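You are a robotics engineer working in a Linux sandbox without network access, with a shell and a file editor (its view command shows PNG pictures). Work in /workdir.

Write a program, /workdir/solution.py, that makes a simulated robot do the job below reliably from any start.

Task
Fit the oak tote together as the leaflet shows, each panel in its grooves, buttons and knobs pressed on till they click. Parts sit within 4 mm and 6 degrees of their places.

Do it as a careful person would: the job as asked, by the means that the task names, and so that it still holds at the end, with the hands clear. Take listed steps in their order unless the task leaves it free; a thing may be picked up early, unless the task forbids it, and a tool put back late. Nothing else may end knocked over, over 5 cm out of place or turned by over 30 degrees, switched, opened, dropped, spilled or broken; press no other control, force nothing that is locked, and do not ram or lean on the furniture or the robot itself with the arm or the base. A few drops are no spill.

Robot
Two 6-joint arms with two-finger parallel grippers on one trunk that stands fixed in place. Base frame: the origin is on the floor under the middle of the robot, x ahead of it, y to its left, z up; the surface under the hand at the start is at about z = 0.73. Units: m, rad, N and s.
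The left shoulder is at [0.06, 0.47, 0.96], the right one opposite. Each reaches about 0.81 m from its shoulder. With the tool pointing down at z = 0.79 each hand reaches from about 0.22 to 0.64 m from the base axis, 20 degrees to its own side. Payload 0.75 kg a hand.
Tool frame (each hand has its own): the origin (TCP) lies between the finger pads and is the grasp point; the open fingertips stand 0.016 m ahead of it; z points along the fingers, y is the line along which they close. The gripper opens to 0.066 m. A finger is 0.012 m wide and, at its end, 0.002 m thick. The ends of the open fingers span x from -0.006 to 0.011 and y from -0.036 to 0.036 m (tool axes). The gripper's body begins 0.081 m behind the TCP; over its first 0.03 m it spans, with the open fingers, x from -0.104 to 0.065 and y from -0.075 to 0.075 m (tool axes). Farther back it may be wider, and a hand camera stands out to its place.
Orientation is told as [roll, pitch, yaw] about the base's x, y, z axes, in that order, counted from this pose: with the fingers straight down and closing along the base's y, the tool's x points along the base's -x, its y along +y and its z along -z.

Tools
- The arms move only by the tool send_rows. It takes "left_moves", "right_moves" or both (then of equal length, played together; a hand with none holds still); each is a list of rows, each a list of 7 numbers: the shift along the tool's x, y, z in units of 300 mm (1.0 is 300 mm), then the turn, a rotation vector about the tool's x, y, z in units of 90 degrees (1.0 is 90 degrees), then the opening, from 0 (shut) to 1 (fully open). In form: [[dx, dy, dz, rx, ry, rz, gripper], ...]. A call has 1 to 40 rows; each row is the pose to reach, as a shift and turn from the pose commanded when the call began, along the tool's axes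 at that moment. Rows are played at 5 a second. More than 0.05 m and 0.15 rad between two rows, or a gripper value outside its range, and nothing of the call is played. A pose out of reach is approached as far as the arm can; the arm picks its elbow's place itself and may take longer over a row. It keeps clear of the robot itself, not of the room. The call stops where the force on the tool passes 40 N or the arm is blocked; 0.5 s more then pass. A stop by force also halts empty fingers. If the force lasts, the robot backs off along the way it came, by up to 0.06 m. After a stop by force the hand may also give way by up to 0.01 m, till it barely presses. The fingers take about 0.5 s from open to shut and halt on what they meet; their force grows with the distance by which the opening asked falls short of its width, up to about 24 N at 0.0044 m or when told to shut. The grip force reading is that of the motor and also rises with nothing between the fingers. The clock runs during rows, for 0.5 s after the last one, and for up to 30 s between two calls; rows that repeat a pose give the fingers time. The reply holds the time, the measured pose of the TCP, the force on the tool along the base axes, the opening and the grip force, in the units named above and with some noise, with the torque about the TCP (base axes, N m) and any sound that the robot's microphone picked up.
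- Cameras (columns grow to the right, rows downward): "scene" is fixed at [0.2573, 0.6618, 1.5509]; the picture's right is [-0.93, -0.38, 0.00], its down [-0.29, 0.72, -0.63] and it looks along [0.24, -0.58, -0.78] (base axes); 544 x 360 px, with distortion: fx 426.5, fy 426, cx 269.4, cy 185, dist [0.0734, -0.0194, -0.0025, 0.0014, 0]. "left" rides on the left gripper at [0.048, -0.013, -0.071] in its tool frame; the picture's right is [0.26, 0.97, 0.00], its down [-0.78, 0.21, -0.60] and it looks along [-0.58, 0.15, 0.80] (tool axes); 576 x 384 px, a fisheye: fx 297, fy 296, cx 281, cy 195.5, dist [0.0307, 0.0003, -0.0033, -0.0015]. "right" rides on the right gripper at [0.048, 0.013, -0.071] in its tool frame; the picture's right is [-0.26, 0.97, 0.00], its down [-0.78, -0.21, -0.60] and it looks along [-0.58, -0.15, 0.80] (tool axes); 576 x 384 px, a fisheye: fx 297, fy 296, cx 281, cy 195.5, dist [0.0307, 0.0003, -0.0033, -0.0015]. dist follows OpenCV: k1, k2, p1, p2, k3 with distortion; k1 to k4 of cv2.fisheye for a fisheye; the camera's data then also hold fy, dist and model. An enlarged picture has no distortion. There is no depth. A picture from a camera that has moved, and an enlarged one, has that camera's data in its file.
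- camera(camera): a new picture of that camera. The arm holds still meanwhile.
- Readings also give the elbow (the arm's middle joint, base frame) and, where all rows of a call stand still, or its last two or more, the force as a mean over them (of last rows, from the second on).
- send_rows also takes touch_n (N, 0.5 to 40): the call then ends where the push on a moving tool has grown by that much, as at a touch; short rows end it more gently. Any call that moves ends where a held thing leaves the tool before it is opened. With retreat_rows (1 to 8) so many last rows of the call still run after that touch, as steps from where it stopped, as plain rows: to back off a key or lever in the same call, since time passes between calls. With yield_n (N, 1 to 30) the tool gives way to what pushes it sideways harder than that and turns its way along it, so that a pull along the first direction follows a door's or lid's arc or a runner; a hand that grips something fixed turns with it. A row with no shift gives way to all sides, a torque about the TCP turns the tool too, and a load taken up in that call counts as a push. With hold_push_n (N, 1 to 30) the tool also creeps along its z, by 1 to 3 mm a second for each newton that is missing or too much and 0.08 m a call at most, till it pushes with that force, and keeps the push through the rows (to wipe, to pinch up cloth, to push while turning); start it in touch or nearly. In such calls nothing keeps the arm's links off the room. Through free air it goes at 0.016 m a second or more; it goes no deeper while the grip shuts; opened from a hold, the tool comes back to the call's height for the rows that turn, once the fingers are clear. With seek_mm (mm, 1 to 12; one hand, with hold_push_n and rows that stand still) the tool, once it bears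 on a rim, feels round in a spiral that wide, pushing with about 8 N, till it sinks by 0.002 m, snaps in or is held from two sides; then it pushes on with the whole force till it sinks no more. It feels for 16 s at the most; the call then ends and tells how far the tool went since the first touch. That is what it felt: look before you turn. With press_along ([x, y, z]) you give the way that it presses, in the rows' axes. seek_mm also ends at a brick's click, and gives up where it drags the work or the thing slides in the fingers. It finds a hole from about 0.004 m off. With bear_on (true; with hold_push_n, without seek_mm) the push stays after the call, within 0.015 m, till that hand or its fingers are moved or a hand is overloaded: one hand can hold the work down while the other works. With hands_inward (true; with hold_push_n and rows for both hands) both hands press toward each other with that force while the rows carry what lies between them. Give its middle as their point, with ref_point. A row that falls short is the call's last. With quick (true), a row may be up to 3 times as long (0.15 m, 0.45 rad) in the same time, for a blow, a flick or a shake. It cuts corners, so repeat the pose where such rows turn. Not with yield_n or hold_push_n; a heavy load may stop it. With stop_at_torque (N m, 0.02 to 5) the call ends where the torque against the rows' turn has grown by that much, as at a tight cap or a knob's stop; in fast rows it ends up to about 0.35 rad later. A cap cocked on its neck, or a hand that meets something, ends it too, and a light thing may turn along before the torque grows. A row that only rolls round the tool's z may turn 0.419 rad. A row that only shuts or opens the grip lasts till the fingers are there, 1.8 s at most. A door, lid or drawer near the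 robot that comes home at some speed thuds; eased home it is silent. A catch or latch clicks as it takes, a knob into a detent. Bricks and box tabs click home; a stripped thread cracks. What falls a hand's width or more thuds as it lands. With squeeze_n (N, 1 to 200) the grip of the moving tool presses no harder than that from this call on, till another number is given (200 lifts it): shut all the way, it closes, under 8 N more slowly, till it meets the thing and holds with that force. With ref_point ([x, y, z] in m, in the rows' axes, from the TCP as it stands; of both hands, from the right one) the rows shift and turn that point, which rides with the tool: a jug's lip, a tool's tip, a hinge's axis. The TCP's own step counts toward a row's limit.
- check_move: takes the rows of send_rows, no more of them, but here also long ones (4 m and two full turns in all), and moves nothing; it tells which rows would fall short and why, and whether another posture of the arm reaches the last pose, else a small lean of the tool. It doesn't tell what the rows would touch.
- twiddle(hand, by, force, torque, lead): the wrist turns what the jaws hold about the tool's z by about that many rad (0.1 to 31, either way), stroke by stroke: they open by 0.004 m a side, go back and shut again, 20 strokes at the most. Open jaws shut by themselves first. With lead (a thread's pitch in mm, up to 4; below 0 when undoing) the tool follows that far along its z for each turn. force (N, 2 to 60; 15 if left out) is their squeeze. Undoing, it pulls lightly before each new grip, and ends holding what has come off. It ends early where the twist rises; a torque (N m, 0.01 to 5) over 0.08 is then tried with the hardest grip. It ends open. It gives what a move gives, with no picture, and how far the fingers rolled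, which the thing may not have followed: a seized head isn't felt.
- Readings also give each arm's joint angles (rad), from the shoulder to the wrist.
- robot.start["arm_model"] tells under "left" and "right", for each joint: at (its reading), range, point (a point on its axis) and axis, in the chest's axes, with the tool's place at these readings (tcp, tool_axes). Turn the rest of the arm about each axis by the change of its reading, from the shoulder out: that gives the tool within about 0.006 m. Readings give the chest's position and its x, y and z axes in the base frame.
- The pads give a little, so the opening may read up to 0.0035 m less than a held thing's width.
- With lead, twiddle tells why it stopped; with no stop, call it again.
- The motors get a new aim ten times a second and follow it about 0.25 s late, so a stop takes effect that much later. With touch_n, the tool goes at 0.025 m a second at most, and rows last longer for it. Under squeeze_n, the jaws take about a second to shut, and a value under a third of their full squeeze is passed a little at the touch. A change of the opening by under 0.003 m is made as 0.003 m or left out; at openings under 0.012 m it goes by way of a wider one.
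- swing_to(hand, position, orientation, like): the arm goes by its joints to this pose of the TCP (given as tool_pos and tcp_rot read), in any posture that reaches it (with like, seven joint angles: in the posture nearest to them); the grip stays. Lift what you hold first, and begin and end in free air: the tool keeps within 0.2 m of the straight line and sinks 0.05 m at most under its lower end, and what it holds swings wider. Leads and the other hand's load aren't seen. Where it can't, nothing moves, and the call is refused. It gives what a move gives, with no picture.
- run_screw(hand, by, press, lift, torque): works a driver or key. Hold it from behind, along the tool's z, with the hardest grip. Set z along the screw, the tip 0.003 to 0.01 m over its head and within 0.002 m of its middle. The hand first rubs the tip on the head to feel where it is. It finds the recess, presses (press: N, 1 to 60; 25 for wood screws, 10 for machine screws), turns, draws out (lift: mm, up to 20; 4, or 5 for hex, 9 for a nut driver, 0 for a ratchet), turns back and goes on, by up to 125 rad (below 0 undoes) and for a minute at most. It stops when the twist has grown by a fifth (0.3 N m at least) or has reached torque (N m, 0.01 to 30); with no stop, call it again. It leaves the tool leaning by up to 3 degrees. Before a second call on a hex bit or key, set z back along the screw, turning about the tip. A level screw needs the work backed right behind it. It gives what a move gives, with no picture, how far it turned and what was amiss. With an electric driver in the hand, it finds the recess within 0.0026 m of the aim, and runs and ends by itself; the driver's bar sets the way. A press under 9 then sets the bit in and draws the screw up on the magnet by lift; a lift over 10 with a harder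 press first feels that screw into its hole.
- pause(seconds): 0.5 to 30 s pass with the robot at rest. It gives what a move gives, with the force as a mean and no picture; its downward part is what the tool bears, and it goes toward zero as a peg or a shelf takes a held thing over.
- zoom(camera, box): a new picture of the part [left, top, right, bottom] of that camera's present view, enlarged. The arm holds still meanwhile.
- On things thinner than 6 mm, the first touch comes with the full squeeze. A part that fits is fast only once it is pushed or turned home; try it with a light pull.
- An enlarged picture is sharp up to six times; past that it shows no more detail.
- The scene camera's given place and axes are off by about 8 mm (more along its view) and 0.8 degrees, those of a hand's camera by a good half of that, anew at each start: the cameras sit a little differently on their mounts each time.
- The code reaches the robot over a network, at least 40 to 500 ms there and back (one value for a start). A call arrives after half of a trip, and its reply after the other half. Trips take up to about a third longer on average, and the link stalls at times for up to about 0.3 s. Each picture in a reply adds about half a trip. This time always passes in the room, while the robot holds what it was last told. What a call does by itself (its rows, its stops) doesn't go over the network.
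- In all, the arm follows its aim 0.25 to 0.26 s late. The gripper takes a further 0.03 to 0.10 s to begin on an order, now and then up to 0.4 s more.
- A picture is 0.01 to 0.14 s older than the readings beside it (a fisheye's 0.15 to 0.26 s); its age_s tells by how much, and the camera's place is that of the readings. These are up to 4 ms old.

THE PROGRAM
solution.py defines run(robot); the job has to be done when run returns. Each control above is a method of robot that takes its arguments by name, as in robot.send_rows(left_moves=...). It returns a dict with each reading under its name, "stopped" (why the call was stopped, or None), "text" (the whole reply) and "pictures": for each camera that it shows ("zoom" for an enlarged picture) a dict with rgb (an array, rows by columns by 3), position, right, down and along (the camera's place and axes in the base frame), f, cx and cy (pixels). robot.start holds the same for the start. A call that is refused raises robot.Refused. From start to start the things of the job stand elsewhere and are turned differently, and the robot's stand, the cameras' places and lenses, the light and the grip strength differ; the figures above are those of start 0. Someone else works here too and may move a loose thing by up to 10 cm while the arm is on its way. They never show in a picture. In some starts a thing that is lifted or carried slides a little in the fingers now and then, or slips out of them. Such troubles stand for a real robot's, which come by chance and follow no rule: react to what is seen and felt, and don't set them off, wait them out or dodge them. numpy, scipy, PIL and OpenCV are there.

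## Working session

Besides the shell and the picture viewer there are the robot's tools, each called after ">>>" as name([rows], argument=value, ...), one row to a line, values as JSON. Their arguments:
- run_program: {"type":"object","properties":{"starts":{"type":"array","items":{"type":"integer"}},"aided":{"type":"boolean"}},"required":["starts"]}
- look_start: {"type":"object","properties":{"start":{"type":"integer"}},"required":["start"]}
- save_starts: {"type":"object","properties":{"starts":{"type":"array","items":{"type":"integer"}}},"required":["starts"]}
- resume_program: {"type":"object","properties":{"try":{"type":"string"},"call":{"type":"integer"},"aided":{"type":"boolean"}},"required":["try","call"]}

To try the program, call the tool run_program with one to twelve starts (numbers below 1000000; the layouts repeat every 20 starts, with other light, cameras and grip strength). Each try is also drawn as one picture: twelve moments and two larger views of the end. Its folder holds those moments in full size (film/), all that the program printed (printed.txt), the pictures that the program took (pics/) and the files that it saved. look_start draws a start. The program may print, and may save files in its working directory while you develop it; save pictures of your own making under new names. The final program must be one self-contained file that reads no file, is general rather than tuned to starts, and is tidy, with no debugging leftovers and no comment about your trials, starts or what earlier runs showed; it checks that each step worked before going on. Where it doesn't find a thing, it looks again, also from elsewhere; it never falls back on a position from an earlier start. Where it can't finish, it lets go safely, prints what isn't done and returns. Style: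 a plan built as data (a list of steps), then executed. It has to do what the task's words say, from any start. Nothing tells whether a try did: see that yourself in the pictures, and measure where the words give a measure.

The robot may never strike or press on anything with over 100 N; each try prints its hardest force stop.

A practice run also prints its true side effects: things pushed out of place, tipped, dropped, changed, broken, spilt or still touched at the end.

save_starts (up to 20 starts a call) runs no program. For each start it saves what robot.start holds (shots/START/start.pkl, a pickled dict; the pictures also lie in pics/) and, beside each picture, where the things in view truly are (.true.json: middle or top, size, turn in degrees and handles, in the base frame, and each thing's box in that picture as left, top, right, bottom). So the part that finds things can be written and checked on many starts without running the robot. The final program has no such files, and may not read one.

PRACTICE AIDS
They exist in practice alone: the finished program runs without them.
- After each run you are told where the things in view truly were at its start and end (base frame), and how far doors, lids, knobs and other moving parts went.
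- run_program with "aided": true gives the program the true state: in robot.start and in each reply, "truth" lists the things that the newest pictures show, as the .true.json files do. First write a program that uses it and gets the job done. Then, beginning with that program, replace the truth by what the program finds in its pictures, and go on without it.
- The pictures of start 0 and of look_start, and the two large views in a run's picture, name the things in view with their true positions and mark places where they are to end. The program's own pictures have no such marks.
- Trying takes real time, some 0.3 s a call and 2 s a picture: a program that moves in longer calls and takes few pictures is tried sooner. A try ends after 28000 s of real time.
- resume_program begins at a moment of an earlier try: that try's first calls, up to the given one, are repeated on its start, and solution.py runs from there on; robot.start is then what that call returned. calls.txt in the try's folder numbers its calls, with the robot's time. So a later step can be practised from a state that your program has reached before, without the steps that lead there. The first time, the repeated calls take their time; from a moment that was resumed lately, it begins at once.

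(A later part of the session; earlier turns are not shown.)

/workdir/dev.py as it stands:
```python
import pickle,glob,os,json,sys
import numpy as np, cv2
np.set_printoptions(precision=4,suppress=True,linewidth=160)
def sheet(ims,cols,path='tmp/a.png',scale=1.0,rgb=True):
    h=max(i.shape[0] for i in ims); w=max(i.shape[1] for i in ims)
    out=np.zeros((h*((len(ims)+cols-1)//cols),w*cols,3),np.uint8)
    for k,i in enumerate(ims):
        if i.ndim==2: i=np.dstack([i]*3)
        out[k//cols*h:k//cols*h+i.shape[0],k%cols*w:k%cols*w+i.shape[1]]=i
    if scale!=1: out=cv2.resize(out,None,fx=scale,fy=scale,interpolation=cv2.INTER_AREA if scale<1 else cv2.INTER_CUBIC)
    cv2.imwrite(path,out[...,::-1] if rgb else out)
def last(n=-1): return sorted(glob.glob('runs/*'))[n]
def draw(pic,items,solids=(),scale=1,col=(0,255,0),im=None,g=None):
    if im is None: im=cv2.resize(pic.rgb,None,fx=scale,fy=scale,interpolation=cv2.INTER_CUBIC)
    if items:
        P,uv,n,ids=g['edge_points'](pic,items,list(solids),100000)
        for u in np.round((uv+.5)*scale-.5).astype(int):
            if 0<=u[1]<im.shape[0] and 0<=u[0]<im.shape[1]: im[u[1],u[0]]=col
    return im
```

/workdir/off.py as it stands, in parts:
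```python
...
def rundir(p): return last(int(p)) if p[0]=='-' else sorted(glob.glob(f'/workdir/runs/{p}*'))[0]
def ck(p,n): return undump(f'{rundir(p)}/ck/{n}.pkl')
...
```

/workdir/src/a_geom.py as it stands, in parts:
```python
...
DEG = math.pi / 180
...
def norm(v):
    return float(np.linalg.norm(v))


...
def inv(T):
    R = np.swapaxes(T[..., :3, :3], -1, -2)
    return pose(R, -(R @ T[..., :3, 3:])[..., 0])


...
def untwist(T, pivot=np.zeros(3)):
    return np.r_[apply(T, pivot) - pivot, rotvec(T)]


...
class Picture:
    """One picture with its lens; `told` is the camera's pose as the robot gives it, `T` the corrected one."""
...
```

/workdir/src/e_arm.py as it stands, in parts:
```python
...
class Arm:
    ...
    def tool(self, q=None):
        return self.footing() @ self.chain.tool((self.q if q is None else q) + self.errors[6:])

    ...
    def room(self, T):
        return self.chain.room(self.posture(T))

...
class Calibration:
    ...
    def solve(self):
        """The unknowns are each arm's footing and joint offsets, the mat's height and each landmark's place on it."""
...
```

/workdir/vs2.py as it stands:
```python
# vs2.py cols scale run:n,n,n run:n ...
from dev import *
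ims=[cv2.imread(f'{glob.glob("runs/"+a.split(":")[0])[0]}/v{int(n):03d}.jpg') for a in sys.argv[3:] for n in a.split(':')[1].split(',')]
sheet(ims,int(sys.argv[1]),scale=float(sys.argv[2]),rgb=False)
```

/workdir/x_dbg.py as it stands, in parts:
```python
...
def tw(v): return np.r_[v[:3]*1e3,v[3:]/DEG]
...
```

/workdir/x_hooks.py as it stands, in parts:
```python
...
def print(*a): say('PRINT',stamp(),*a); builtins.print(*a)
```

```bash
cd /workdir && cat x_hooks.py x_run.py x_dbg.py x_com.py off.py mk.sh rs.sh lg.sh
```

```text
@hook(Hands,'locate')
def _(old,s,thing,pics,*a,**k):
    f=old(s,thing,pics,*a,**k)
    if thing is not pics[0].arm.held:
        n=show('take',pics[0],[(thing.shape,f.motion@thing.T)],s.room.solids(pics[0].arm,[thing])); say(f'  see v{n}',tw(f.twist),f'{f.score:.2f}/{f.support:.0f}')
    s.lastpic=pics[0]
    return f
@hook(Hands,'inspect')
def _(old,s,arm,pic=None):
    h=arm.hold; f=old(s,arm,pic); n=0
    if pic is None: n=show('hold',s.lastpic,[arm.held.solid()])
    s.lastpic=None
    say(f'  hold v{n}',tw(untwist(arm.hold@inv(h),PINCH)),f'{f.score:.2f}/{f.support:.0f}',f'gap {arm.gap*1e3:.1f}'); return f
@hook(Hands,'pick')
def _(old,s,arm,thing,G,c):
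    say(stamp(),'pick',arm.name,thing.kind,np.round(thing.T[:3,3]*1e3),gname(G),np.round(rotvec(c.skew)[[0,2]]/DEG) if c.askew else '','^'*(c.higher>0)+'|'*(c.slack<.009),f'room {arm.room(c.tool(thing.T@G)):.2f}'); return old(s,arm,thing,G,c)
@hook(Arm,'grip')
def _(old,s,o,*a):
    if o==0: say('  shut',tw(untwist(s.tool()@inv(s.tool(s.want)),s.tool()[:3,3])),brief(s))
    return old(s,o,*a)
@hook(Hands,'hand_over')
def _(old,s,arm,G,place):
    say(stamp(),'hand over from',arm.name,gname(G),'at',np.round(place[:3,3]*1e3)); return old(s,arm,G,place)
@hook(Hands,'sight')
def _(old,s,arm,thing):
    T=thing.T; p=thing.middle()
    try: old(s,arm,thing)
    finally: say(stamp(),'sight',thing.kind,(thing.middle()-p)*1e3,f'{turn_between(T,thing.T)/DEG:.0f}deg tilt {math.acos(min(1,thing.T[2,2]))/DEG:.0f}',FITS[-1])
FITS=['']
_best_fit=best_fit
def best_fit(pics,solids,kind,*a,**k):
    score,T=_best_fit(pics,solids,kind,*a,**k)
    if sys._getframe(1).f_code.co_name in('sight','measure') and len(pics)>1:
        FITS.append(f'{score:.2f} v{[show(kind,p,[(SHAPES[kind],T)],solids) for p in pics]}')
    return score,T
@hook(Job,'measure')
def _(old,s,step):
    r=None
    try: r=old(s,step); return r
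    finally: say(stamp(),'measure',None if r is None else tw(untwist(r)),FITS[-1],'clicked'*step.clicks*(step.name in s.tote and s.tote[step.name].clicked))
@hook(Fitting,'look')
def _(old,s,which):
    s.pics=None
    try: old(s,which)
    finally:
        if s.pics: looked(s)
def looked(s):
    os.makedirs('looks',exist_ok=True); ns=[]
    for pic,ex in zip(s.pics,((),('watcher',))):
        M=s.belief.motion(*ex); things=[s.thing]+s.mates+[p for p in s.job.tote.values() if p not in s.mates]
        ns.append(show(s.step.name,pic,[(t.shape,M@t.T) for t in things],s.room.solids(pic.arm,things)))
    dump(s,f'looks/{ns[0]}.pkl')
    say(f'  look v{ns}','miss',*(s.misses()*1e3),'rot',rotvec(inv(s.goal())@s.thing.T)/DEG,'sc',np.round(np.array(s.scores)*100).astype(int),'tote',tw(s.belief.sum_of(['tote'])@s.belief.mean)[:3],brief(s.arm))
    Fitting.now=s
def now(arm): return (*(Fitting.now.misses()*1e3),) if arm.held else ()
@hook(Arm,'edge_in')
def _(old,s,T,point,*a):
    n=ROB[0].n; old(s,T,point,*a); say('  edged',ROB[0].n-n,*now(s),tw(untwist(s.tool()@inv(T),apply(T,point))),brief(s))
@hook(Arm,'plunge')
def _(old,s,T,point,*a):
    n=ROB[0].n; r=old(s,T,point,*a); say('  plunged',ROB[0].n-n,*now(s),brief(s)); return r
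@hook(Arm,'bear_down')
def _(old,s,T,point,most,done):
    log=[]; f0=np.array(s.reply[s.name+'_contact_force']); rec=[]
    def spy(h):
        d=(apply(s.tool(),point)-apply(T,point))*1e3; log.append(f"{d[0]:.1f},{d[1]:.1f},{d[2]:.1f}:{s.reply[s.name+'_contact_force'][2]-f0[2]:.0f}"+'*'*s.snaps)
        rec.append((s.chain.solve(s.aim),s.q,s.reply[s.name+'_contact_force'],s.chain.jacobian(s.q))); return done(h)
    old(s,T,point,most,spy); say('  bore',*log); pickle.dump(rec,open(f'bore{ROB[0].n}.pkl','wb'))
@hook(Fitting,'seat')
def _(old,s):
    n=ROB[0].n; r=old(s); say('  seated',ROB[0].n-n,*((s.misses()+np.outer(s.heights,UP))*1e3),brief(s.arm)); return r
@hook(Fitting,'run')
def _(old,s):
    say(stamp(),'fit',s.arm.name,gname(shift(*-s.goal()[:3,3])@s.tool_at(0)),f'drop {s.drop*1e3:.0f} room {s.arm.room(s.tool_at(s.drop)):.2f}'); return old(s)
@hook(Hands,'set_down')
def _(old,s,arm,place,r):
    say(stamp(),'set down',arm.name,'at',np.round(place[:3,3]*1e3),'lying'*int(r[2,2]<.5),'lean'*int(turn_between(place,r)>.1)); return old(s,arm,place,r)
@hook(Hands,'push')
def _(old,s,thing,most,done):
    say(stamp(),'push',thing.kind,most); return old(s,thing,most,done)
@hook(Hands,'let_go')
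def _(old,s,arm):
    T=arm.tool()@arm.hold; say('  let go at',T[:3,3]*1e3,rotvec(T@inv(upright((0,0,0),yaw_of(T))))[:2]/DEG,brief(arm)); return old(s,arm)
@hook(Job,'look_over')
def _(old,s):
    old(s); report(s)
LASTSTEP=[None]
@hook(Job,'do')
def _(old,s,step):
    if step is not LASTSTEP[0]: say('STEP',PLAN.index(step),step.name,stamp())
    LASTSTEP[0]=step; checkpoint(s,step.name); return old(s,step)
_lfm=look_for_missing
def look_for_missing(room,near=None):
    m=missing(room); old=list(room.things)
    try: _lfm(room,near)
    finally:
        if m: say(stamp(),'searched',m,'found',[(t.kind,np.round(t.middle()*1e3),round(math.acos(min(1,t.T[2,2]))/DEG)) for t in room.things if t not in old])
import sys
def print(*a): say('PRINT',stamp(),*a); builtins.print(*a)
def run(robot):
    import json
    cfg=json.load(open('/workdir/cfg.json')); ROB[0]=robot=Proxy(robot)
    if cfg.get('resume'):
        job=undump(cfg['resume'],robot); robot.n=int(os.path.basename(cfg['resume'])[:-4])
    else:
        job=Job(robot)
    try:
        if cfg.get('exec'): exec(open('/workdir/'+cfg['exec']).read(),globals(),{'job':job}); return
        if not job.tote: job.look_over()
        todo=lambda:[PLAN[k] for k in cfg['steps'] if PLAN[k].name not in job.home]
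        while todo(): job.do(todo()[0])
        checkpoint(job,'end')
        if len(job.home)==len(PLAN): job.finish()
        say('DONE',stamp()); builtins.print('DONE',stamp())
    except Exception: say(traceback.format_exc()); builtins.print('EXC',stamp(),traceback.format_exc()[-200:])
import builtins, pickle, time, os, io, glob, traceback
OUT=open('out.txt','w')
def say(*a,**k): builtins.print(*a,**k,file=OUT); OUT.flush()
np.set_printoptions(precision=1,suppress=True,linewidth=200)
def tw(v): return np.r_[v[:3]*1e3,v[3:]/DEG]
START=int(os.getcwd().split('start')[-1]) if 'start' in os.getcwd() else 0
NSH=[0]
def show(name,pic,movers,solids=()):
    im=pic.rgb.copy()
    for col,m in zip([(0,255,0),(0,255,255),(255,0,255),(255,255,0)]*19,movers):
        P,uv,n,ids=edge_points(pic,[m],[x for x in movers if x is not m]+list(solids),100000)
        u=np.round(uv).astype(int); im[u[:,1],u[:,0]]=col
    NSH[0]+=1; cv2.putText(im,f'{NSH[0]} {name}',(4,16),0,.55,(255,255,255),1)
    cv2.imwrite(f'v{NSH[0]:03d}.jpg',im[...,::-1],[1,92]); return NSH[0]
def gname(G):
    z=G[:3,2]; return f'p{np.round(apply(G,PINCH)*1e3)} az{math.degrees(math.atan2(z[1],z[0])):.0f} t{math.degrees(math.acos(-z[2])):.0f}'
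def extra(r): return [l for l in r['text'].split('\n') if l and not l.startswith(('t:','left_','right_','chest','left j','right j'))]
def brief(arm):
    r=arm.reply; n=arm.name
    return f"F{r[n+'_contact_force']} gap {r[n+'_finger_gap']*1e3:.1f}"
class Proxy:
    def __init__(s,robot,n=0): s.r=robot; s.n=n; s.start=robot.start; s.Refused=robot.Refused; s.t=0
    def __getattr__(s,name):
        def call(**k):
            r=getattr(s.r,name)(**k); s.n+=1; s.t=r.get('t',s.t)
            if name in('send_rows','pause') and (extra(r) or r['stopped']): say(f'   !! call {s.n}',r['stopped'],extra(r))
            return r
        return call
def _static():
    d={'cls:'+k:v for k,v in globals().items() if isinstance(v,type) and v.__module__==Thing.__module__}
    d.update({'shape:'+k:v for k,v in SHAPES.items()}); d.update({f'f{k}':v for k,v in enumerate(FINGERS)}); d.update({'step:'+s.name:s for s in PLAN}); return d
def dump(obj,path):
    ids={id(v):k for k,v in _static().items()}
    class P(pickle.Pickler):
        def persistent_id(s,o):
            if type(o) is Proxy: return 'robot'
            if isinstance(o,np.ndarray) and o.ndim==3 and o.dtype==np.float32 and o.size>1e5: return 'none'
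            return ids.get(id(o))
    with open(path,'wb') as f: P(f).dump(obj)
def undump(path,robot=None):
    d={**_static(),'robot':robot,'none':None}
    class U(pickle.Unpickler):
        def persistent_load(s,k): return d[k]
    return U(open(path,'rb')).load()
def hook(cls,name):
    def deco(f):
        old=getattr(cls,name); setattr(cls,name,lambda *a,**k:f(old,*a,**k))
    return deco
ROB=[None]
def stamp(): return f'[{ROB[0].n} t{ROB[0].t:.0f} cpu{time.process_time():.0f}]'
def checkpoint(job,tag):
    os.makedirs('ck',exist_ok=True); dump(job,f'ck/{ROB[0].n}.pkl'); say(stamp(),'CHECKPOINT',tag)
SHIFT={**{i:(0,0,0) for i in(0,1,9,11,13,14,15)},**{i:(0,-.1,0) for i in(2,8,10)},16:(0,-.15,0),3:(0,-.2,0),18:(0,-.2,0),**{i:(.05,-.05,0) for i in(4,5,6,7,12)},17:(.05,.05,0),19:(.05,-.1,0)}
def report(job,n=None):
    n=START%20 if n is None else n; d=SHIFT[n]; W=shift(.48+d[0],.01+d[1],.7587)@inv(job.room.all('base')[0].T); out=[]
    for t in job.room.things:
        if t.kind in KIT and t.kind!='panel':
            p=apply(W,t.middle()); e=min([norm(p-x[1:4]) for x in TRUTH[n] if x[0]==t.kind],default=1); tilt=math.acos(np.clip(t.T[2,2],-1,1))/DEG
            out.append(t.kind[:3]+(f':e{e*1e3:.0f}' if e<.014 else ':'+','.join(f'{x*1e3:.0f}' for x in p))+(f't{tilt:.0f}' if tilt>7 else ''))
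    say('found',*out)
# offline use of checkpoints / looks: from off import *
from load import *
import builtins
_src=open('/workdir/x_dbg.py').read().replace("open('out.txt','w')","sys.stdout").replace("cv2.imwrite(f'v{","cv2.imwrite(f'/workdir/tmp/v{")
for _c in list(globals().values()):
    if isinstance(_c,type) and _c.__name__ in globals() and _c.__module__=='load': _c.__module__=__name__
import load as _l
exec(compile(_src,'x_dbg','exec'),_l.__dict__); exec(open('/workdir/x_truth.py').read()+open('/workdir/x_com.py').read(),_l.__dict__)
from load import *
def rundir(p): return last(int(p)) if p[0]=='-' else sorted(glob.glob(f'/workdir/runs/{p}*'))[0]
def ck(p,n): return undump(f'{rundir(p)}/ck/{n}.pkl')
def lk(p,n): return undump(f'{rundir(p)}/looks/{n}.pkl')
#!/bin/bash
cd /workdir; cat src/*.py "$@" > solution.py; python -m py_compile solution.py; date +%T
#!/bin/bash
# rs.sh RUNPREFIX CALL STEPS [EXECFILE]: build a dev solution that resumes there (RUNPREFIX - = fresh); STEPS = python expr e.g. "range(6)" or "[7,9]"
cd /workdir
python - "$@" <<'P'
import sys,json,glob,os
a=sys.argv[1:]; c={'steps':list(eval(a[2]))}
if a[0]!='-':
    c['resume']=sorted(glob.glob(f'/workdir/runs/{a[0]}*'))[0]+f'/ck/{a[1]}.pkl'; assert os.path.exists(c['resume'])
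if len(a)>3: c['exec']=a[3]
json.dump(c,open('cfg.json','w'))
P
./mk.sh x_dbg.py x_truth.py x_com.py x_hooks.py x_run.py
#!/bin/bash
# lg.sh RUN_START FROMSTEP NLINES [WIDTH]
sed -n "/^STEP $2 /,\$p" /workdir/runs/$1/out.txt | grep -v -e 'hold v0' -e CHECKPOINT | sed -e 's/ cpu[0-9]*//' -e 's/ F\[/ F[/' | tr -s ' ' | head -${3:-30} | cut -c1-${4:-200}
```

```bash
cd /workdir && cp -r src bak/src_c8a && ls runs | tail -12 && for s in 20 22 27 28; do echo "== $s"; grep -n -e PRINT runs/027_start$s/out.txt | cut -c1-150 | head -8; done; grep -h 'hold v[1-9]' runs/027_start*/out.txt | awk '{print $(NF-2)}' | cut -d/ -f1 | sort -n | awk '{a[NR]=$1} END{print NR, a[1],a[int(NR*.02)+1],a[int(NR*.05)],a[int(NR*.1)],a[int(NR*.25)],a[int(NR*.5)],a[NR]}'
```

```text
026_start0
026_start19
027_start20
027_start21
027_start22
027_start23
027_start24
027_start25
027_start26
027_start27
027_start28
027_start29
== 20
82:PRINT [244 t402 cpu50] far left post: the far left post does not go in
164:PRINT [422 t630 cpu61] far right post: the far right post does not go in
215:PRINT [519 t718 cpu67] far right post: the far right post does not go in
297:PRINT [668 t961 cpu83] far left panel: the panel is not between the fingers
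636:PRINT [1355 t2125 cpu197] far knob: the far knob does not go in
687:PRINT [1454 t2224 cpu204] far knob: the far knob does not go in
738:PRINT [1576 t2346 cpu212] far knob: the far knob does not go in
789:PRINT [1694 t2465 cpu220] far knob: the far knob does not go in
== 22
135:PRINT [313 t600 cpu71] near right post: the corner post is not where it was seen
139:PRINT [316 t610 cpu72] near right post: the corner post is not where it was seen
143:PRINT [320 t624 cpu72] near right post: the corner post is not where it was seen
147:PRINT [324 t639 cpu73] near right post: the corner post is not where it was seen
151:PRINT [327 t648 cpu73] near right post: the corner post is not where it was seen
155:PRINT [331 t664 cpu73] near right post: the corner post is not where it was seen
159:PRINT [334 t673 cpu74] near right post: the corner post is not where it was seen
163:PRINT [338 t688 cpu74] near right post: the corner post is not where it was seen
== 27
53:PRINT [160 t357 cpu55] far left post: a move of the left hand was refused: row 11 steps farther than a row can; nothing moved
80:PRINT [211 t460 cpu60] far right post: a move of the left hand was refused: row 8 steps farther than a row can; nothing moved
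91:PRINT [230 t509 cpu64] far right post: the corner post is not where it was seen
95:PRINT [234 t525 cpu65] far right post: the corner post is not where it was seen
99:PRINT [238 t542 cpu67] far right post: the corner post is not where it was seen
154:PRINT [344 t772 cpu79] near right post: a move of the right hand was refused: row 10 steps farther than a row can; nothing moved
458:PRINT [907 t1870 cpu171] bar: the right hand cannot go straight there
462:PRINT [911 t1888 cpu175] bar: the bar is not where it was seen
== 28
63:PRINT [164 t366 cpu98] near tall post: the tall post is not in its place
100:PRINT [244 t540 cpu114] far left post: the corner post is not where it was seen
104:PRINT [258 t604 cpu144] far left post: the corner post is not where it was seen
108:PRINT [272 t669 cpu179] far left post: the corner post is not where it was seen
112:PRINT [286 t734 cpu213] far left post: the corner post is not where it was seen
116:PRINT [300 t798 cpu253] far left post: the corner post is not where it was seen
120:PRINT [314 t836 cpu257] far left post: the corner post is not where it was seen
124:PRINT [328 t901 cpu290] far left post: the corner post is not where it was seen
227 0.16 0.32 0.37 0.40 0.45 0.51 0.82
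```

```bash
cd /workdir && cat > t_hs.py <<'E'
import glob,re,sys
import numpy as np
rows=[]
for f in sorted(glob.glob(f'runs/{sys.argv[1]}_start*/out.txt')):
    kind=''
    for l in open(f):
        m=re.search(r'pick (left|right) (\w+)',l)
        if m: kind=m.group(2)
        m=re.search(r'hold v(\d+) \[(.*)\] ([\d.]+)/(\d+) gap ([\d.]+)',l)
        if m: rows.append((f.split('/')[1][9:],kind,int(m.group(1)),np.array(m.group(2).split(),float),float(m.group(3)),int(m.group(4))))
for k in sorted({r[1] for r in rows}):
    for own in (1,0):
        s=np.array([r[4] for r in rows if r[1]==k and bool(r[2])==own]); su=np.array([r[5] for r in rows if r[1]==k and bool(r[2])==own])
        print(k,'own' if own else 'look',len(s),np.round(np.percentile(s,[0,5,10,25,50,100]),2),np.percentile(su,[0,5,50,100]))
for r in rows:
    if r[2] and (r[4]<0.36 or np.abs(r[3][:3]).max()>4 or abs(r[3][4])>6): print(*r)
E
python t_hs.py 027
```

```text
bar own 10 [0.44 0.44 0.44 0.45 0.49 0.73] [11.   13.25 29.   35.  ]
bar look 16 [0.4  0.41 0.42 0.43 0.47 0.66] [14.   20.75 28.   37.  ]
button own 48 [0.16 0.38 0.57 0.66 0.73 0.82] [ 4.   8.4 16.  19. ]
button look 59 [0.4  0.61 0.65 0.69 0.73 0.8 ] [ 8.  13.9 17.  18. ]
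corner own 62 [0.34 0.36 0.38 0.4  0.43 0.55] [24. 28. 35. 57.]
corner look 163 [0.38 0.41 0.44 0.5  0.56 0.81] [10. 14. 21. 35.]
knob own 10 [0.41 0.44 0.46 0.51 0.54 0.62] [ 9.   9.9 12.  14. ]
knob look 131 [0.47 0.48 0.49 0.5  0.52 0.73] [11. 11. 12. 16.]
panel own 70 [0.39 0.43 0.44 0.47 0.52 0.68] [10.   11.45 14.   18.  ]
panel look 176 [0.17 0.38 0.43 0.47 0.51 0.77] [ 5.  9. 14. 19.]
tall own 27 [0.2  0.36 0.46 0.5  0.54 0.7 ] [20.  31.6 47.  65. ]
tall look 69 [0.14 0.17 0.44 0.48 0.52 0.9 ] [ 6.   9.4 26.  35. ]
20 corner 23 [ 2.4 -0.1 -0.7 -0.8  0.3 -0.5] 0.35 30
20 button 288 [-1.7 -0.1 -0.5  0.6 -3.7 -0.7] 0.31 7
27 corner 71 [-0.   0.1  0.1 -0.2 -0.   0.1] 0.34 26
28 tall 8 [ 1.9  1.  -0.9 -0.4 -1.2  0.4] 0.32 31
28 tall 18 [-10.3  -0.2   8.9   0.   -2.4  -0.8] 0.2 20
28 button 50 [ 1.2 -0.  -5.5  0.   8.5  0.1] 0.16 4
28 button 51 [ 2.6  0.   0.  -0.   2.6  0. ] 0.18 4
29 panel 90 [ 1.7  0.5 10.9  0.6 -2.7 -0. ] 0.45 13
29 panel 142 [ 4.4  0.6  9.8 -0.3  0.1  0.2] 0.47 14
```

```bash
cd /workdir && ./lg.sh 027_start22 5 16 170; echo; ./lg.sh 027_start27 3 26 170; echo; ./lg.sh 027_start28 0 62 170 | grep -v -e edged -e plunged
```

```text
STEP 5 near right post [295 t548]
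[301 t564] sight corner post [ 0. 0.5 -2.6] 3deg tilt 78 0.53 v[66, 67, 68]
[301 t564] pick left corner post [500. 322. 743.] p[ 0. 0. 14.] az0 t78 room 0.50
 see v69 [-0.3 0.1 -0.1 1.3 0.7 0.3] 0.64/42
 shut [ 0.3 0. 0.4 0.2 -0. -0. ] F[0.4, -0.7, 3.1] gap 45.1
 hold v70 [ 0.6 0. -2.3 0.2 0.5 -0. ] 0.53/31 gap 25.1
[309 t579] hand over from left p[ 0. 0. 55.] az180 t25 at [272. -78. 901.]
 see v71 [ 1.5 -0.9 1.8 -2.8 -0.4 1. ] 0.14/14
PRINT [313 t600] near right post: the corner post is not where it was seen
[313 t600] hand over from left p[ 0. 0. 55.] az180 t35 at [278. 102. 886.]
 see v72 [ 2.5 -1.3 1.9 -1.1 -1.6 -0.1] 0.16/17
PRINT [316 t610] near right post: the corner post is not where it was seen
[316 t610] hand over from left p[ 0. 0. 55.] az180 t15 at [369. 121. 887.]
 see v73 [-2.6 -1. -2. -0.1 -1.3 -0.5] 0.11/12
PRINT [320 t624] near right post: the corner post is not where it was seen
[320 t624] hand over from left p[ 0. 0. 55.] az180 t25 at [272. -78. 901.]

STEP 3 far right post [203 t443]
[210 t458] sight corner post [ 0.5 -0.9 -0.7] 89deg tilt 90 0.50 v[36, 37, 38]
[210 t458] pick left corner post [708. 262. 742.] p[ 0. 0. 14.] az0 t140 ^ room 0.08
PRINT [211 t460] far right post: a move of the left hand was refused: row 8 steps farther than a row can; nothing moved
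[218 t473] sight corner post [ 0.4 -0.2 -0.3] 0deg tilt 90 0.46 v[39, 40, 41]
[218 t473] pick left corner post [709. 262. 742.] p[ 0. 0. 14.] az0 t140 ^ room 0.08
 see v42 [-0.6 0.1 0.5 -0.2 -0. -0.2] 0.41/29
 shut [-0.7 -0.7 1. -0.1 -0.3 0.2] F[-10.0, 4.6, 5.5] gap 45.1
 hold v43 [-0.5 0. -0.6 0.2 0.5 -0.2] 0.39/24 gap 25.2
[226 t489] hand over from left p[ 0. 0. 35.] az-90 t25 at [296. -74. 920.]
 see v44 [ 3.1 2.7 2.1 1.2 -1.7 4.5] 0.18/16
PRINT [230 t509] far right post: the corner post is not where it was seen
[230 t509] hand over from left p[ 0. 0. 55.] az-90 t25 at [293. -64. 921.]
 see v45 [ 2. 3.5 1.1 1.7 -0.9 4.2] 0.18/17
PRINT [234 t525] far right post: the corner post is not where it was seen
[234 t525] hand over from left p[ 0. 0. 35.] az-90 t25 at [296. -74. 920.]
 see v46 [ 1.6 4.9 -0.5 2.7 -2.9 3.7] 0.19/18
PRINT [238 t542] far right post: the corner post is not where it was seen
[238 t542] hand over from left p[ 0. 0. 35.] az-90 t45 at [296. -74. 919.]
 see v47 [ 1.8 0.8 -2.5 2.3 0.3 3.8] 0.40/32
 shut [ 0.7 -1. -0. 0. 0.1 0.1] F[0.7, -0.2, 4.0] gap 45.1
 let go at [297.6 -74.5 919.7] [80.4 50.4] F[-1.0, 6.2, 3.1] gap 25.2
 hold v48 [-0.7 -0. -0.3 0.6 0.3 0.1] 0.45/38 gap 24.9
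[249 t570] fit right p[-0. 0. 35.] az1 t45 drop 0 room 0.31
 look v[49, 50] miss [ 0.2 1.9 10. ] rot [-0.2 -0.1 -0.5] sc [68 42 57 51] tote [ 0.7 1.4 -0.3] F[-2.5, -1.2, 2.2] gap 24.9
 edged 5 [ 0.3 -1.3 3.8] [ 1.3 0.3 3.8 0.3 -0.3 -0.3] F[-0.8, 0.2, 3.4] gap 24.9

STEP 0 far tall post [62 t149]
[68 t193] sight corner post [ 0.1 1.6 -0.4] 0deg tilt 0 0.41 v[1, 2, 3]
[68 t193] pick right corner post [611. -52. 753.] p[ 0. 0. 55.] az0 t35 room 0.16
 see v4 [-0.4 0.8 -0.6 0.1 -0. -0.2] 0.51/37
 shut [-0.7 1. 0.2 0.1 -0.1 0.3] F[-13.1, -10.8, 2.2] gap 45.1
 hold v5 [ 1. 0.1 0.3 0.1 -0.3 -0.2] 0.43/30 gap 25.3
[76 t208] set down right at [307. -59. 752.] 
 hold v6 [ 2. 0.1 3.7 -1.1 -1. -0.2] 0.42/30 gap 25.1
 let go at [308. -59.2 752.8] [ 0. -0.2] F[-2.2, -4.7, 5.4] gap 25.1
[85 t225] pick left tall post [526. 190. 753.] p[ 0. 0. 30.] az180 t65 room 0.25
 see v7 [-1.8 -5.3 2.7 0.9 0.1 1. ] 0.61/53
 shut [ 0.4 -0.6 0.1 0.1 -0. -0.1] F[-8.7, 3.3, 4.7] gap 45.1
 hold v8 [ 1.9 1. -0.9 -0.4 -1.2 0.4] 0.32/31 gap 25.1
[93 t241] hand over from left p[ 0. 0. 95.] az0 t25 at [257. 24. 871.]
 see v9 [-1.3 5.5 -0.3 -0.4 -1.5 -0.2] 0.55/59
 shut [ 0.9 -0.1 0.5 0.1 -0.3 0.1] F[1.1, 0.2, 2.9] gap 45.1
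 let go at [258.1 25.8 869.6] [26.3 37.8] F[6.4, -8.6, -4.5] gap 25.1
 hold v10 [-0.3 0.4 0.4 -0.6 0.3 -0.2] 0.49/44 gap 25.1
[104 t274] fit right p[-0. -0. 96.] az88 t25 drop 0 room 0.32
 look v[11, 12] miss [-1.2 -1.2 9.5] rot [-0. 0.3 -0.4] sc [66 49 79 62] tote [-1.1 1.5 1.1] F[-0.7, -0.7, 1.9] gap 25.1
 look v[13, 14] miss [ 0.3 0.1 -5.3] rot [ 0.2 -0.2 -0. ] sc [72 49 81 68] tote [0.1 0. 0.2] F[-2.0, -1.1, 3.5] gap 25.1
 seated 2 [0. 0.2 0. ] F[1.6, 1.1, 5.5] gap 25.1
 let go at [541.3 -92.8 755.9] [ 0. -0.] F[1.6, 1.1, 5.5] gap 25.1
[125 t303] measure [ 0.8 -0.5 0.5 -0.1 0.3 -0.5] 0.52 v[15, 16] 
STEP 1 near tall post [125 t303]
[125 t303] pick left tall post [526. 121. 756.] p[ 0. 0. 65.] az180 t45 room 0.38
 see v17 [-1.6 -1.7 1. -1.3 -0. -0.6] 0.52/48
 shut [-0.5 0.1 -0.4 0.1 -0.1 0. ] F[-9.4, 5.2, 2.3] gap 45.1
 hold v18 [-10.3 -0.2 8.9 0. -2.4 -0.8] 0.20/20 gap 25.1
[133 t321] fit left p[ 0. 14. 64.] az-90 t42 drop 0 room 0.26
 look v[19, 20] miss [11.5 -4.8 19.3] rot [-0.8 -5.5 -0. ] sc [64 19 59 12] tote [ 0.6 -3. 0.5] F[-3.2, 5.9, 6.1] gap 25.1
 look v[21, 22] miss [-2. -6.2 17. ] rot [-1.1 1. 0.1] sc [64 16 58 11] tote [-0.4 -1.2 0.7] F[4.6, -4.5, 7.4] gap 25.1
 look v[23, 24] miss [ 0.4 -5.8 15.7] rot [-0.9 -0.7 0.1] sc [66 17 59 10] tote [ 0.2 -0.5 1. ] F[-7.2, 7.1, 7.0] gap 25.1
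 look v[25, 26] miss [-0.5 -5.8 17.6] rot [-0.4 0.2 0.3] sc [66 18 59 10] tote [ 0. -0.1 0.9] F[8.9, -8.4, 5.4] gap 25.1
 look v[27, 28] miss [-0.4 -4.8 16.7] rot [-0.7 -0.2 0.2] sc [68 17 58 10] tote [-0. 0.1 0.8] F[-3.8, 3.6, 10.3] gap 25.1
 look v[29, 30] miss [ 7. 14.4 -26.4] rot [ 2.7 -3. -0.6] sc [67 15 52 10] tote [-0.4 0.6 0.3] F[1.4, -2.8, 1.0] gap 25.1
 seated 1 [ 5.6 9.4 -13.7] F[1.3, -1.4, 0.7] gap 25.1
 let go at [416.7 -91. 742.3] [1.5 1.2] F[1.3, -1.4, 0.7] gap 25.1
[164 t366] measure None 0.12 v[31, 32] 
PRINT [164 t366] near tall post: the tall post is not in its place
[173 t392] searched {'tall post': 1} found [('tall post', array([421., -94., 769.]), 90)]
[179 t412] sight tall post [-0.2 -0.1 0.4] 1deg tilt 90 0.44 v[33, 34, 35]
[179 t412] pick right tall post [424. -17. 769.] p[ 0. 0. 65.] az0 t45 ^ room 0.38
 see v36 [-1.4 1. 0.1 0.5 0.4 0.5] 0.50/49
 shut [0.5 0.6 0.7 0.3 0.1 0.3] F[-6.6, -5.0, 4.2] gap 45.1
 hold v37 [ 0.5 0.3 0.5 0.6 -0.4 0.2] 0.51/46 gap 25.1
[187 t430] fit right p[-0. -4. 65.] az90 t44 drop 0 room 0.49
 look v[38, 39] miss [-6.3 -2.7 11.1] rot [-0.1 1.4 -0.8] sc [49 47 57 41] tote [ 0.1 3.5 -0.1] F[0.4, -0.6, 2.8] gap 25.1
 look v[40, 41] miss [-1.3 1. 8.2] rot [ 0.3 -0.3 0. ] sc [76 46 59 63] tote [-0.6 1. 0.6] F[-2.4, -1.0, 1.9] gap 25.1
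 look v[42, 43] miss [-0.1 -0.1 -4.8] rot [ 0.7 0.7 -1.4] sc [72 47 57 59] tote [-0.1 0.1 0.4] F[-6.4, -2.9, 3.5] gap 25.1
 seated 2 [ 0.3 0.1 -0. ] F[-2.9, -2.0, 5.7] gap 25.1
 let go at [425.1 -91.3 756.1] [0.1 0.3] F[-2.9, -2.0, 5.7] gap 25.1
[214 t472] measure [-0. -0.5 0.8 -0. 0.4 -0.6] 0.56 v[44, 45] 
STEP 2 far left post [214 t472]
[220 t486] sight button [-0. 1.4 1.4] 3deg tilt 2 0.43 v[46, 47, 48]
[220 t486] pick left button [624. 53. 737.] p[ 0. 0. 12.] az-30 t40 ^ room 0.03
```

```bash
cd /workdir && python vs2.py 4 0.6 027_start22:70,71 027_start27:43,44,47 027_start28:8,18,19
```

```text
(no output)
```

View /workdir/tmp/a.png

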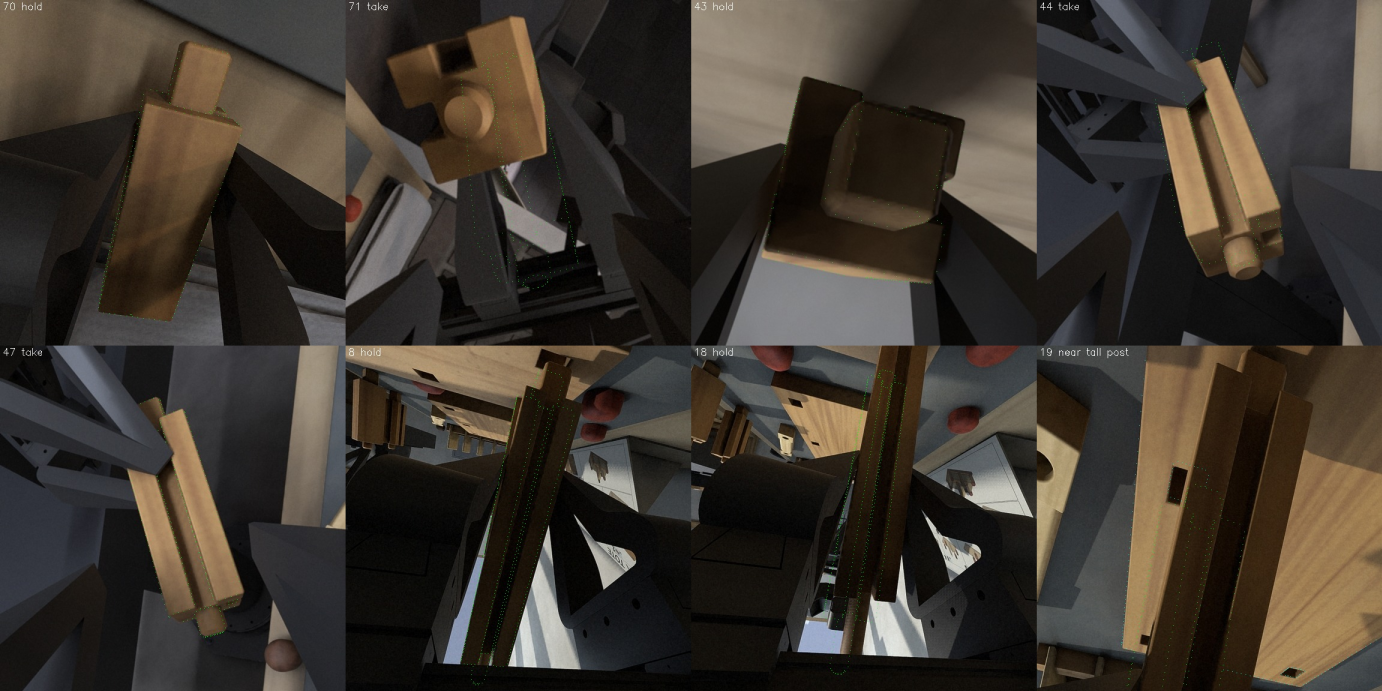

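```bash
cd /workdir && cat load.py | head -40; ls runs/027_start28/pics | head -12; cat runs/027_start28/pics/$(ls runs/027_start28/pics | grep json | sed -n 5p); head -3 runs/027_start2*/out.txt | grep found | cut -c1-220
```

```text
from dev import *
for _f in sorted(glob.glob('/workdir/src/*.py')): exec(compile(open(_f).read(),_f,'exec'))
000_left.json
000_left.png
000_right.json
000_right.png
000_scene.json
000_scene.png
004_zoom.json
004_zoom.png
005_zoom.json
005_zoom.png
007_zoom.json
007_zoom.png
{"position": [0.3276, 0.0342, 1.0411], "right": [0.295, 0.9525, -0.0752], "down": [0.5908, -0.1199, 0.7978], "along": [0.7509, -0.2799, -0.5981], "f": 455.2, "cx": 287.8, "cy": 300.6, "age_s": 0.2}found tal:e0 tal:e0 but:e1 but:e1t37 but:e1 but:651,258,743t20 kno:520,-386,752 kno:580,-316,751 bar:e0 cor:e1 cor:e1 cor:e0 cor:e1
found tal:e0 tal:e0 but:310,158,748 but:e0 but:e0 but:e1 kno:526,-386,752 kno:292,-260,752 bar:e0 cor:e1 cor:e0 cor:e1 cor:e2t77
found tal:e0 tal:e0 but:354,14,748 but:e1 but:e0 but:e0 kno:402,-488,751 kno:298,-488,751 bar:e0 cor:e1 cor:e1 cor:e1 cor:e0t78
found tal:e0 tal:e0 but:e1t29 but:e1 but:e0 but:392,227,739 kno:284,-348,752 kno:307,-239,752 bar:e0t90 cor:e1 cor:e1 cor:e1 cor:e1t90
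found tal:e0 tal:e0 but:632,313,747 but:e0 but:e1 but:e1 kno:645,-180,752 kno:338,-429,752 bar:e0 cor:e1 cor:e1 cor:e1 cor:e1
found tal:e1 tal:e1 but:384,70,748 but:e0 but:e1 but:e1t20 kno:395,-187,751 kno:365,-405,751 bar:e0 cor:e1 cor:e1 cor:e1 cor:e1
[100 t274 cpu65] searched {'tall post': 1} found [('tall post', array([566., 173., 834.]), 0)]
found tal:e1 but:e1t29 but:312,276,739 but:e0 but:e1 kno:615,-366,752 kno:334,-459,742 bar:e0 cor:e1 cor:e1 cor:e1 cor:e1 tal:e0
found tal:e1 tal:e1 but:e0 but:e1 but:313,266,739 but:e1 kno:548,-423,752 kno:313,-162,743 bar:e1 cor:e1 cor:e1 cor:e1 cor:e1t90
found tal:e1 tal:e5 but:e1 but:e1 but:e1 but:578,136,747 kno:483,-506,743 kno:258,-413,744t92 bar:e1 cor:e1 cor:e2 cor:e2 cor:e4
found tal:e0 tal:e0 but:e0 but:625,168,748 but:e1 but:e1 kno:506,-376,751 kno:281,-347,751 bar:e1 cor:e0 cor:e0 cor:e1 cor:e1
```

```bash
cd /workdir && cat > t_cal.py <<'E'
# replay the calibration of a run from its saved pictures
from off import *
import load as L, json
def runpics(run, upto=70):
    job=None; d=rundir(run)
    job=ck(run,min(int(os.path.basename(f)[:-4]) for f in glob.glob(d+'/ck/*.pkl')))
    n=min(int(os.path.basename(f)[:-4]) for f in glob.glob(d+'/ck/*.pkl'))
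    pics=[]
    for f in sorted(glob.glob(d+'/pics/*_zoom.json')):
        if int(os.path.basename(f)[:3])>n: break
        data=json.load(open(f)); data['rgb']=cv2.imread(f[:-4]+'png')[...,::-1]
        p=Picture(data); p.n=int(os.path.basename(f)[:3])
        best=None
        for arm in job.room.arms:
            q=arm.chain.solve(p.told@inv(arm.told_mount)); r=arm.chain.room(q)
            e=norm(untwist(arm.chain.tool(q)@arm.told_mount@inv(p.told),p.told[:3,3]))
            p.__dict__.setdefault('opts',[]).append((arm,q,r,e))
        pics.append(p)
    return job,pics
if __name__=='__main__':
    for run in sys.argv[1:]:
        job,pics=runpics(run)
        for arm in job.room.arms:
            print(run,arm.name,'mount',tw(untwist(inv(arm.told_mount)@arm.mount)),'foot',tw(arm.errors[:6]),'joints',arm.errors[6:]/DEG)
E
export OMP_NUM_THREADS=1 OPENBLAS_NUM_THREADS=1; python t_cal.py 027_start2{0,1,2,3,4,5,6,7,8,9}; ls runs/027_start28/pics | grep zoom.png | head -34 | tr '\n' ' '
```

```text
027_start20 left mount [-1.4 -0.4  2.1 -0.5  0.1 -0.3] foot [-3.5 -0.4  0.3 -0.3  0.4 -0. ] joints [ 0.5  0.  -0.6 -1.3 -0.4  4.7]
027_start20 right mount [-3.2  1.6 -4.6 -0.  -0.4 -0.2] foot [ 3.5  0.4 -0.3  0.2  0.4 -0. ] joints [-0.3 -0.3 -0.2  1.1  1.4 -5. ]
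027_start21 left mount [ 1.6  2.5 -5.7 -0.1  0.2  0.4] foot [ 2.1  2.1  1.8 -0.4 -0.1  0.1] joints [-1.1  0.3 -0.2  4.2  0.6  1.9]
027_start21 right mount [-3.2 -4.1  0.7  0.1 -0.4  0. ] foot [-2.1 -2.1 -1.8  0.4  0.4 -0.1] joints [-0.7 -0.2 -0.5  2.5  0.1  1.7]
027_start22 left mount [-2.5  2.5 -3.7 -0.1  0.6  0. ] foot [ 0.9 -2.5  0.6 -0.1  0.7 -0.1] joints [ 0.7 -0.5 -0.1 -1.7 -0.1  0.5]
027_start22 right mount [ 1.6 -1.5 -7.1  0.1 -0.3 -0.1] foot [-0.9  2.5 -0.6 -0.1 -0.4  0.1] joints [ 0.9  0.5 -0.2 -4.   0.7  0.4]
027_start23 left mount [-6.9 -2.5  2.  -0.1 -0.1 -0.2] foot [ 0.3  1.8  1.9 -0.1 -0.1  0. ] joints [-0.5  0.   0.4  2.3 -0.4  1.3]
027_start23 right mount [ 1.9  2.9 -2.3  0.1 -0.8  0.1] foot [-0.3 -1.8 -1.9  0.2  0.1 -0. ] joints [-0.5 -0.2  0.1  1.5  0.3  0.4]
027_start24 left mount [-0.9  0.8 -1.4 -0.4 -0.   0.1] foot [ 0.6  2.2  1.1 -0.6  0.2  0.1] joints [-0.6  0.4 -0.7  4.1 -0.5 -0.6]
027_start24 right mount [ 1.1  4.1  0.1 -0.3  0.   0.2] foot [-0.6 -2.2 -1.1  0.1 -0.  -0. ] joints [-0.5  0.1 -0.   0.3  1.  -1.7]
027_start25 left mount [ 2.3  0.2 -0.6 -0.2  0.6  0.1] foot [-1.5  2.   1.5  0.2 -0.1 -0. ] joints [ 0.1  0.4 -0.2 -3.3  2.3  1.8]
027_start25 right mount [-1.9  0.6 -3.   0.3  0.1  0.2] foot [ 1.5 -2.  -1.5  0.4 -0.6 -0. ] joints [-0.2  0.6 -0.1  4.8 -1.7 -2. ]
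027_start26 left mount [-2.9  5.6 -2.5 -0.4  0.3 -0. ] foot [ 3.7 -0.3  1.2 -0.2  0.5  0. ] joints [-0.2 -0.2 -0.   0.9  2.1 -3.3]
027_start26 right mount [ 3.3 -1.7 -9.6  0.  -0.1  0. ] foot [-3.7  0.3 -1.2 -0.  -0.4  0.1] joints [ 0.6  0.2  0.3 -2.  -0.7 -0.9]
027_start27 left mount [ 0.3 -2.3 -0.1 -0.1  0.4 -0.3] foot [ 1.2  1.1  0.7 -0.4 -0.3  0.1] joints [-0.8  0.6 -0.1  2.4  1.   0. ]
027_start27 right mount [-2.2  1.6  7.6  0.1 -0.3  0.1] foot [-1.2 -1.1 -0.7  0.   0.3 -0.1] joints [-0.6 -0.4  0.4  2.6 -0.8 -1.5]
027_start28 left mount [-0.4  3.3  1.7 -0.1 -0.4  0.6] foot [-0.4  0.3  5.3 -0.3 -0.3 -0. ] joints [ 0.2  0.9 -0.1 -0.1 -1.1 -0.3]
027_start28 right mount [-3.9  4.1  4.5  0.3  0.3 -0.2] foot [ 0.4 -0.3 -5.3  0.2  0.3  0. ] joints [ 0.1  0.1 -0.6 -1.   0.1 -6.9]
027_start29 left mount [ 0.8 -2.5  8.6 -0.3 -0.2  0.2] foot [ 1.5  1.5  1.6 -0.2  0.3  0. ] joints [-0.5 -0.   0.   1.4  2.5 -4.7]
027_start29 right mount [-2.1 -1.8 -3.9 -0.3  0.1 -0.4] foot [-1.5 -1.5 -1.6  0.4  0.  -0. ] joints [-0.2  0.2 -0.2  1.7  1.2  2.7]
004_zoom.png 005_zoom.png 007_zoom.png 010_zoom.png 012_zoom.png 015_zoom.png 019_zoom.png 020_zoom.png 023_zoom.png 025_zoom.png 028_zoom.png 031_zoom.png 033_zoom.png 036_zoom.png 038_zoom.png 041_zoom.png 043_zoom.png 046_zoom.png 048_zoom.png 051_zoom.png 054_zoom.png 059_zoom.png 062_zoom.png 064_zoom.png 067_zoom.png 069_zoom.png 072_zoom.png 074_zoom.png 077_zoom.png 079_zoom.png 084_zoom.png 086_zoom.png 088_zoom.png 092_zoom.png 
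```

```bash
cd /workdir && cat > t_cal2.py <<'E'
from t_cal import *
import load as L
run=sys.argv[1]
job,pics=runpics(run); room=job.room; left,right=room.arms
print(len(pics),[(p.n,round(p.told[1,3],2),round(p.opts[0][2],2),round(p.opts[1][2],2)) for p in pics])
E
export OMP_NUM_THREADS=1 OPENBLAS_NUM_THREADS=1; python t_cal2.py 027_start28; head -70 runs/027_start28/calls.txt | cut -c1-60 | awk '{printf "%s %s %s %s| ", $1,$2,$3,$4}'; python - <<'E'
import cv2,numpy as np
ims=[cv2.imread(f'/workdir/runs/027_start28/pics/{n:03d}_zoom.png') for n in (4,5,19,20)]
cv2.imwrite('/workdir/tmp/a.png',np.hstack([cv2.resize(i,None,fx=.6,fy=.6,interpolation=cv2.INTER_AREA) for i in ims]))
E
```

```text
23 [(4, np.float64(0.03), np.float64(0.58), np.float64(-0.22)), (5, np.float64(0.03), np.float64(0.58), np.float64(-0.22)), (7, np.float64(0.03), np.float64(0.54), np.float64(0.37)), (10, np.float64(0.12), np.float64(0.17), np.float64(-0.22)), (12, np.float64(0.07), np.float64(0.69), np.float64(-0.22)), (15, np.float64(-0.04), np.float64(0.62), np.float64(0.37)), (19, np.float64(-0.14), np.float64(-0.22), np.float64(0.65)), (20, np.float64(-0.14), np.float64(-0.22), np.float64(0.64)), (23, np.float64(-0.07), np.float64(-0.22), np.float64(0.53)), (25, np.float64(-0.22), np.float64(-0.22), np.float64(0.75)), (28, np.float64(-0.21), np.float64(-0.22), np.float64(0.75)), (31, np.float64(-0.09), np.float64(-0.22), np.float64(0.78)), (33, np.float64(-0.14), np.float64(-0.22), np.float64(0.79)), (36, np.float64(-0.36), np.float64(-0.22), np.float64(0.77)), (38, np.float64(-0.4), np.float64(-0.22), np.float64(0.76)), (41, np.float64(-0.2), np.float64(-0.22), np.float64(0.81)), (43, np.float64(-0.32), np.float64(-0.22), np.float64(0.81)), (46, np.float64(-0.56), np.float64(-0.22), np.float64(0.78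)), (48, np.float64(-0.6), np.float64(-0.22), np.float64(0.7)), (51, np.float64(-0.44), np.float64(-0.22), np.float64(0.74)), (54, np.float64(-0.28), np.float64(-0.22), np.float64(0.71)), (59, np.float64(0.0), np.float64(0.66), np.float64(0.58)), (62, np.float64(0.16), np.float64(0.57), np.float64(-0.22))]
1 4.2 s send_rows| 2 7.5 s send_rows| 3 7.7 s zoom| 4 8.0 s zoom| 5 11.4 s send_rows| 6 11.6 s zoom| 7 15.1 s send_rows| 8 15.3 s zoom| 9 18.8 s send_rows| 10 19.0 s zoom| 11 24.5 s send_rows| 12 24.7 s zoom| 13 30.4 s send_rows| 14 35.0 s send_rows| 15 35.1 s zoom| 16 35.4 s zoom| 17 38.5 s send_rows| 18 38.7 s zoom| 19 43.0 s send_rows| 20 43.2 s zoom| 21 46.5 s send_rows| 22 46.7 s zoom| 23 52.2 s send_rows| 24 52.4 s zoom| 25 55.5 s send_rows| 26 55.7 s zoom| 27 62.3 s send_rows| 28 62.5 s zoom| 29 66.1 s send_rows| 30 66.2 s zoom| 31 71.3 s send_rows| 32 71.4 s zoom| 33 74.6 s send_rows| 34 74.8 s zoom| 35 80.2 s send_rows| 36 80.4 s zoom| 37 83.8 s send_rows| 38 83.9 s zoom| 39 88.9 s send_rows| 40 89.1 s zoom| 41 94.3 s send_rows| 42 94.5 s zoom| 43 99.9 s send_rows| 44 105.2 s send_rows| 45 105.3 s zoom| 46 111.5 s send_rows| 47 111.7 s zoom| 48 115.7 s send_rows| 49 115.9 s zoom| 50 120.4 s send_rows| 51 120.5 s zoom| 52 123.7 s send_rows| 53 123.9 s zoom| 54 129.5 s send_rows| 55 129.7 s zoom| 56 133.5 s send_rows| 57 133.7 s zoom| 58 138.5 s send_rows| 59 138.6 s zoom| 60 143.6 s send_rows| 61 143.8 s zoom| 62 149.2 s send_rows| 63 184.3 s send_rows| 64 184.4 s zoom| 65 187.8 s send_rows| 66 188.0 s zoom| 67 192.6 s send_rows| 68 192.7 s zoom| 69 195.5 s send_rows| 70 199.0 s send_rows| 
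```

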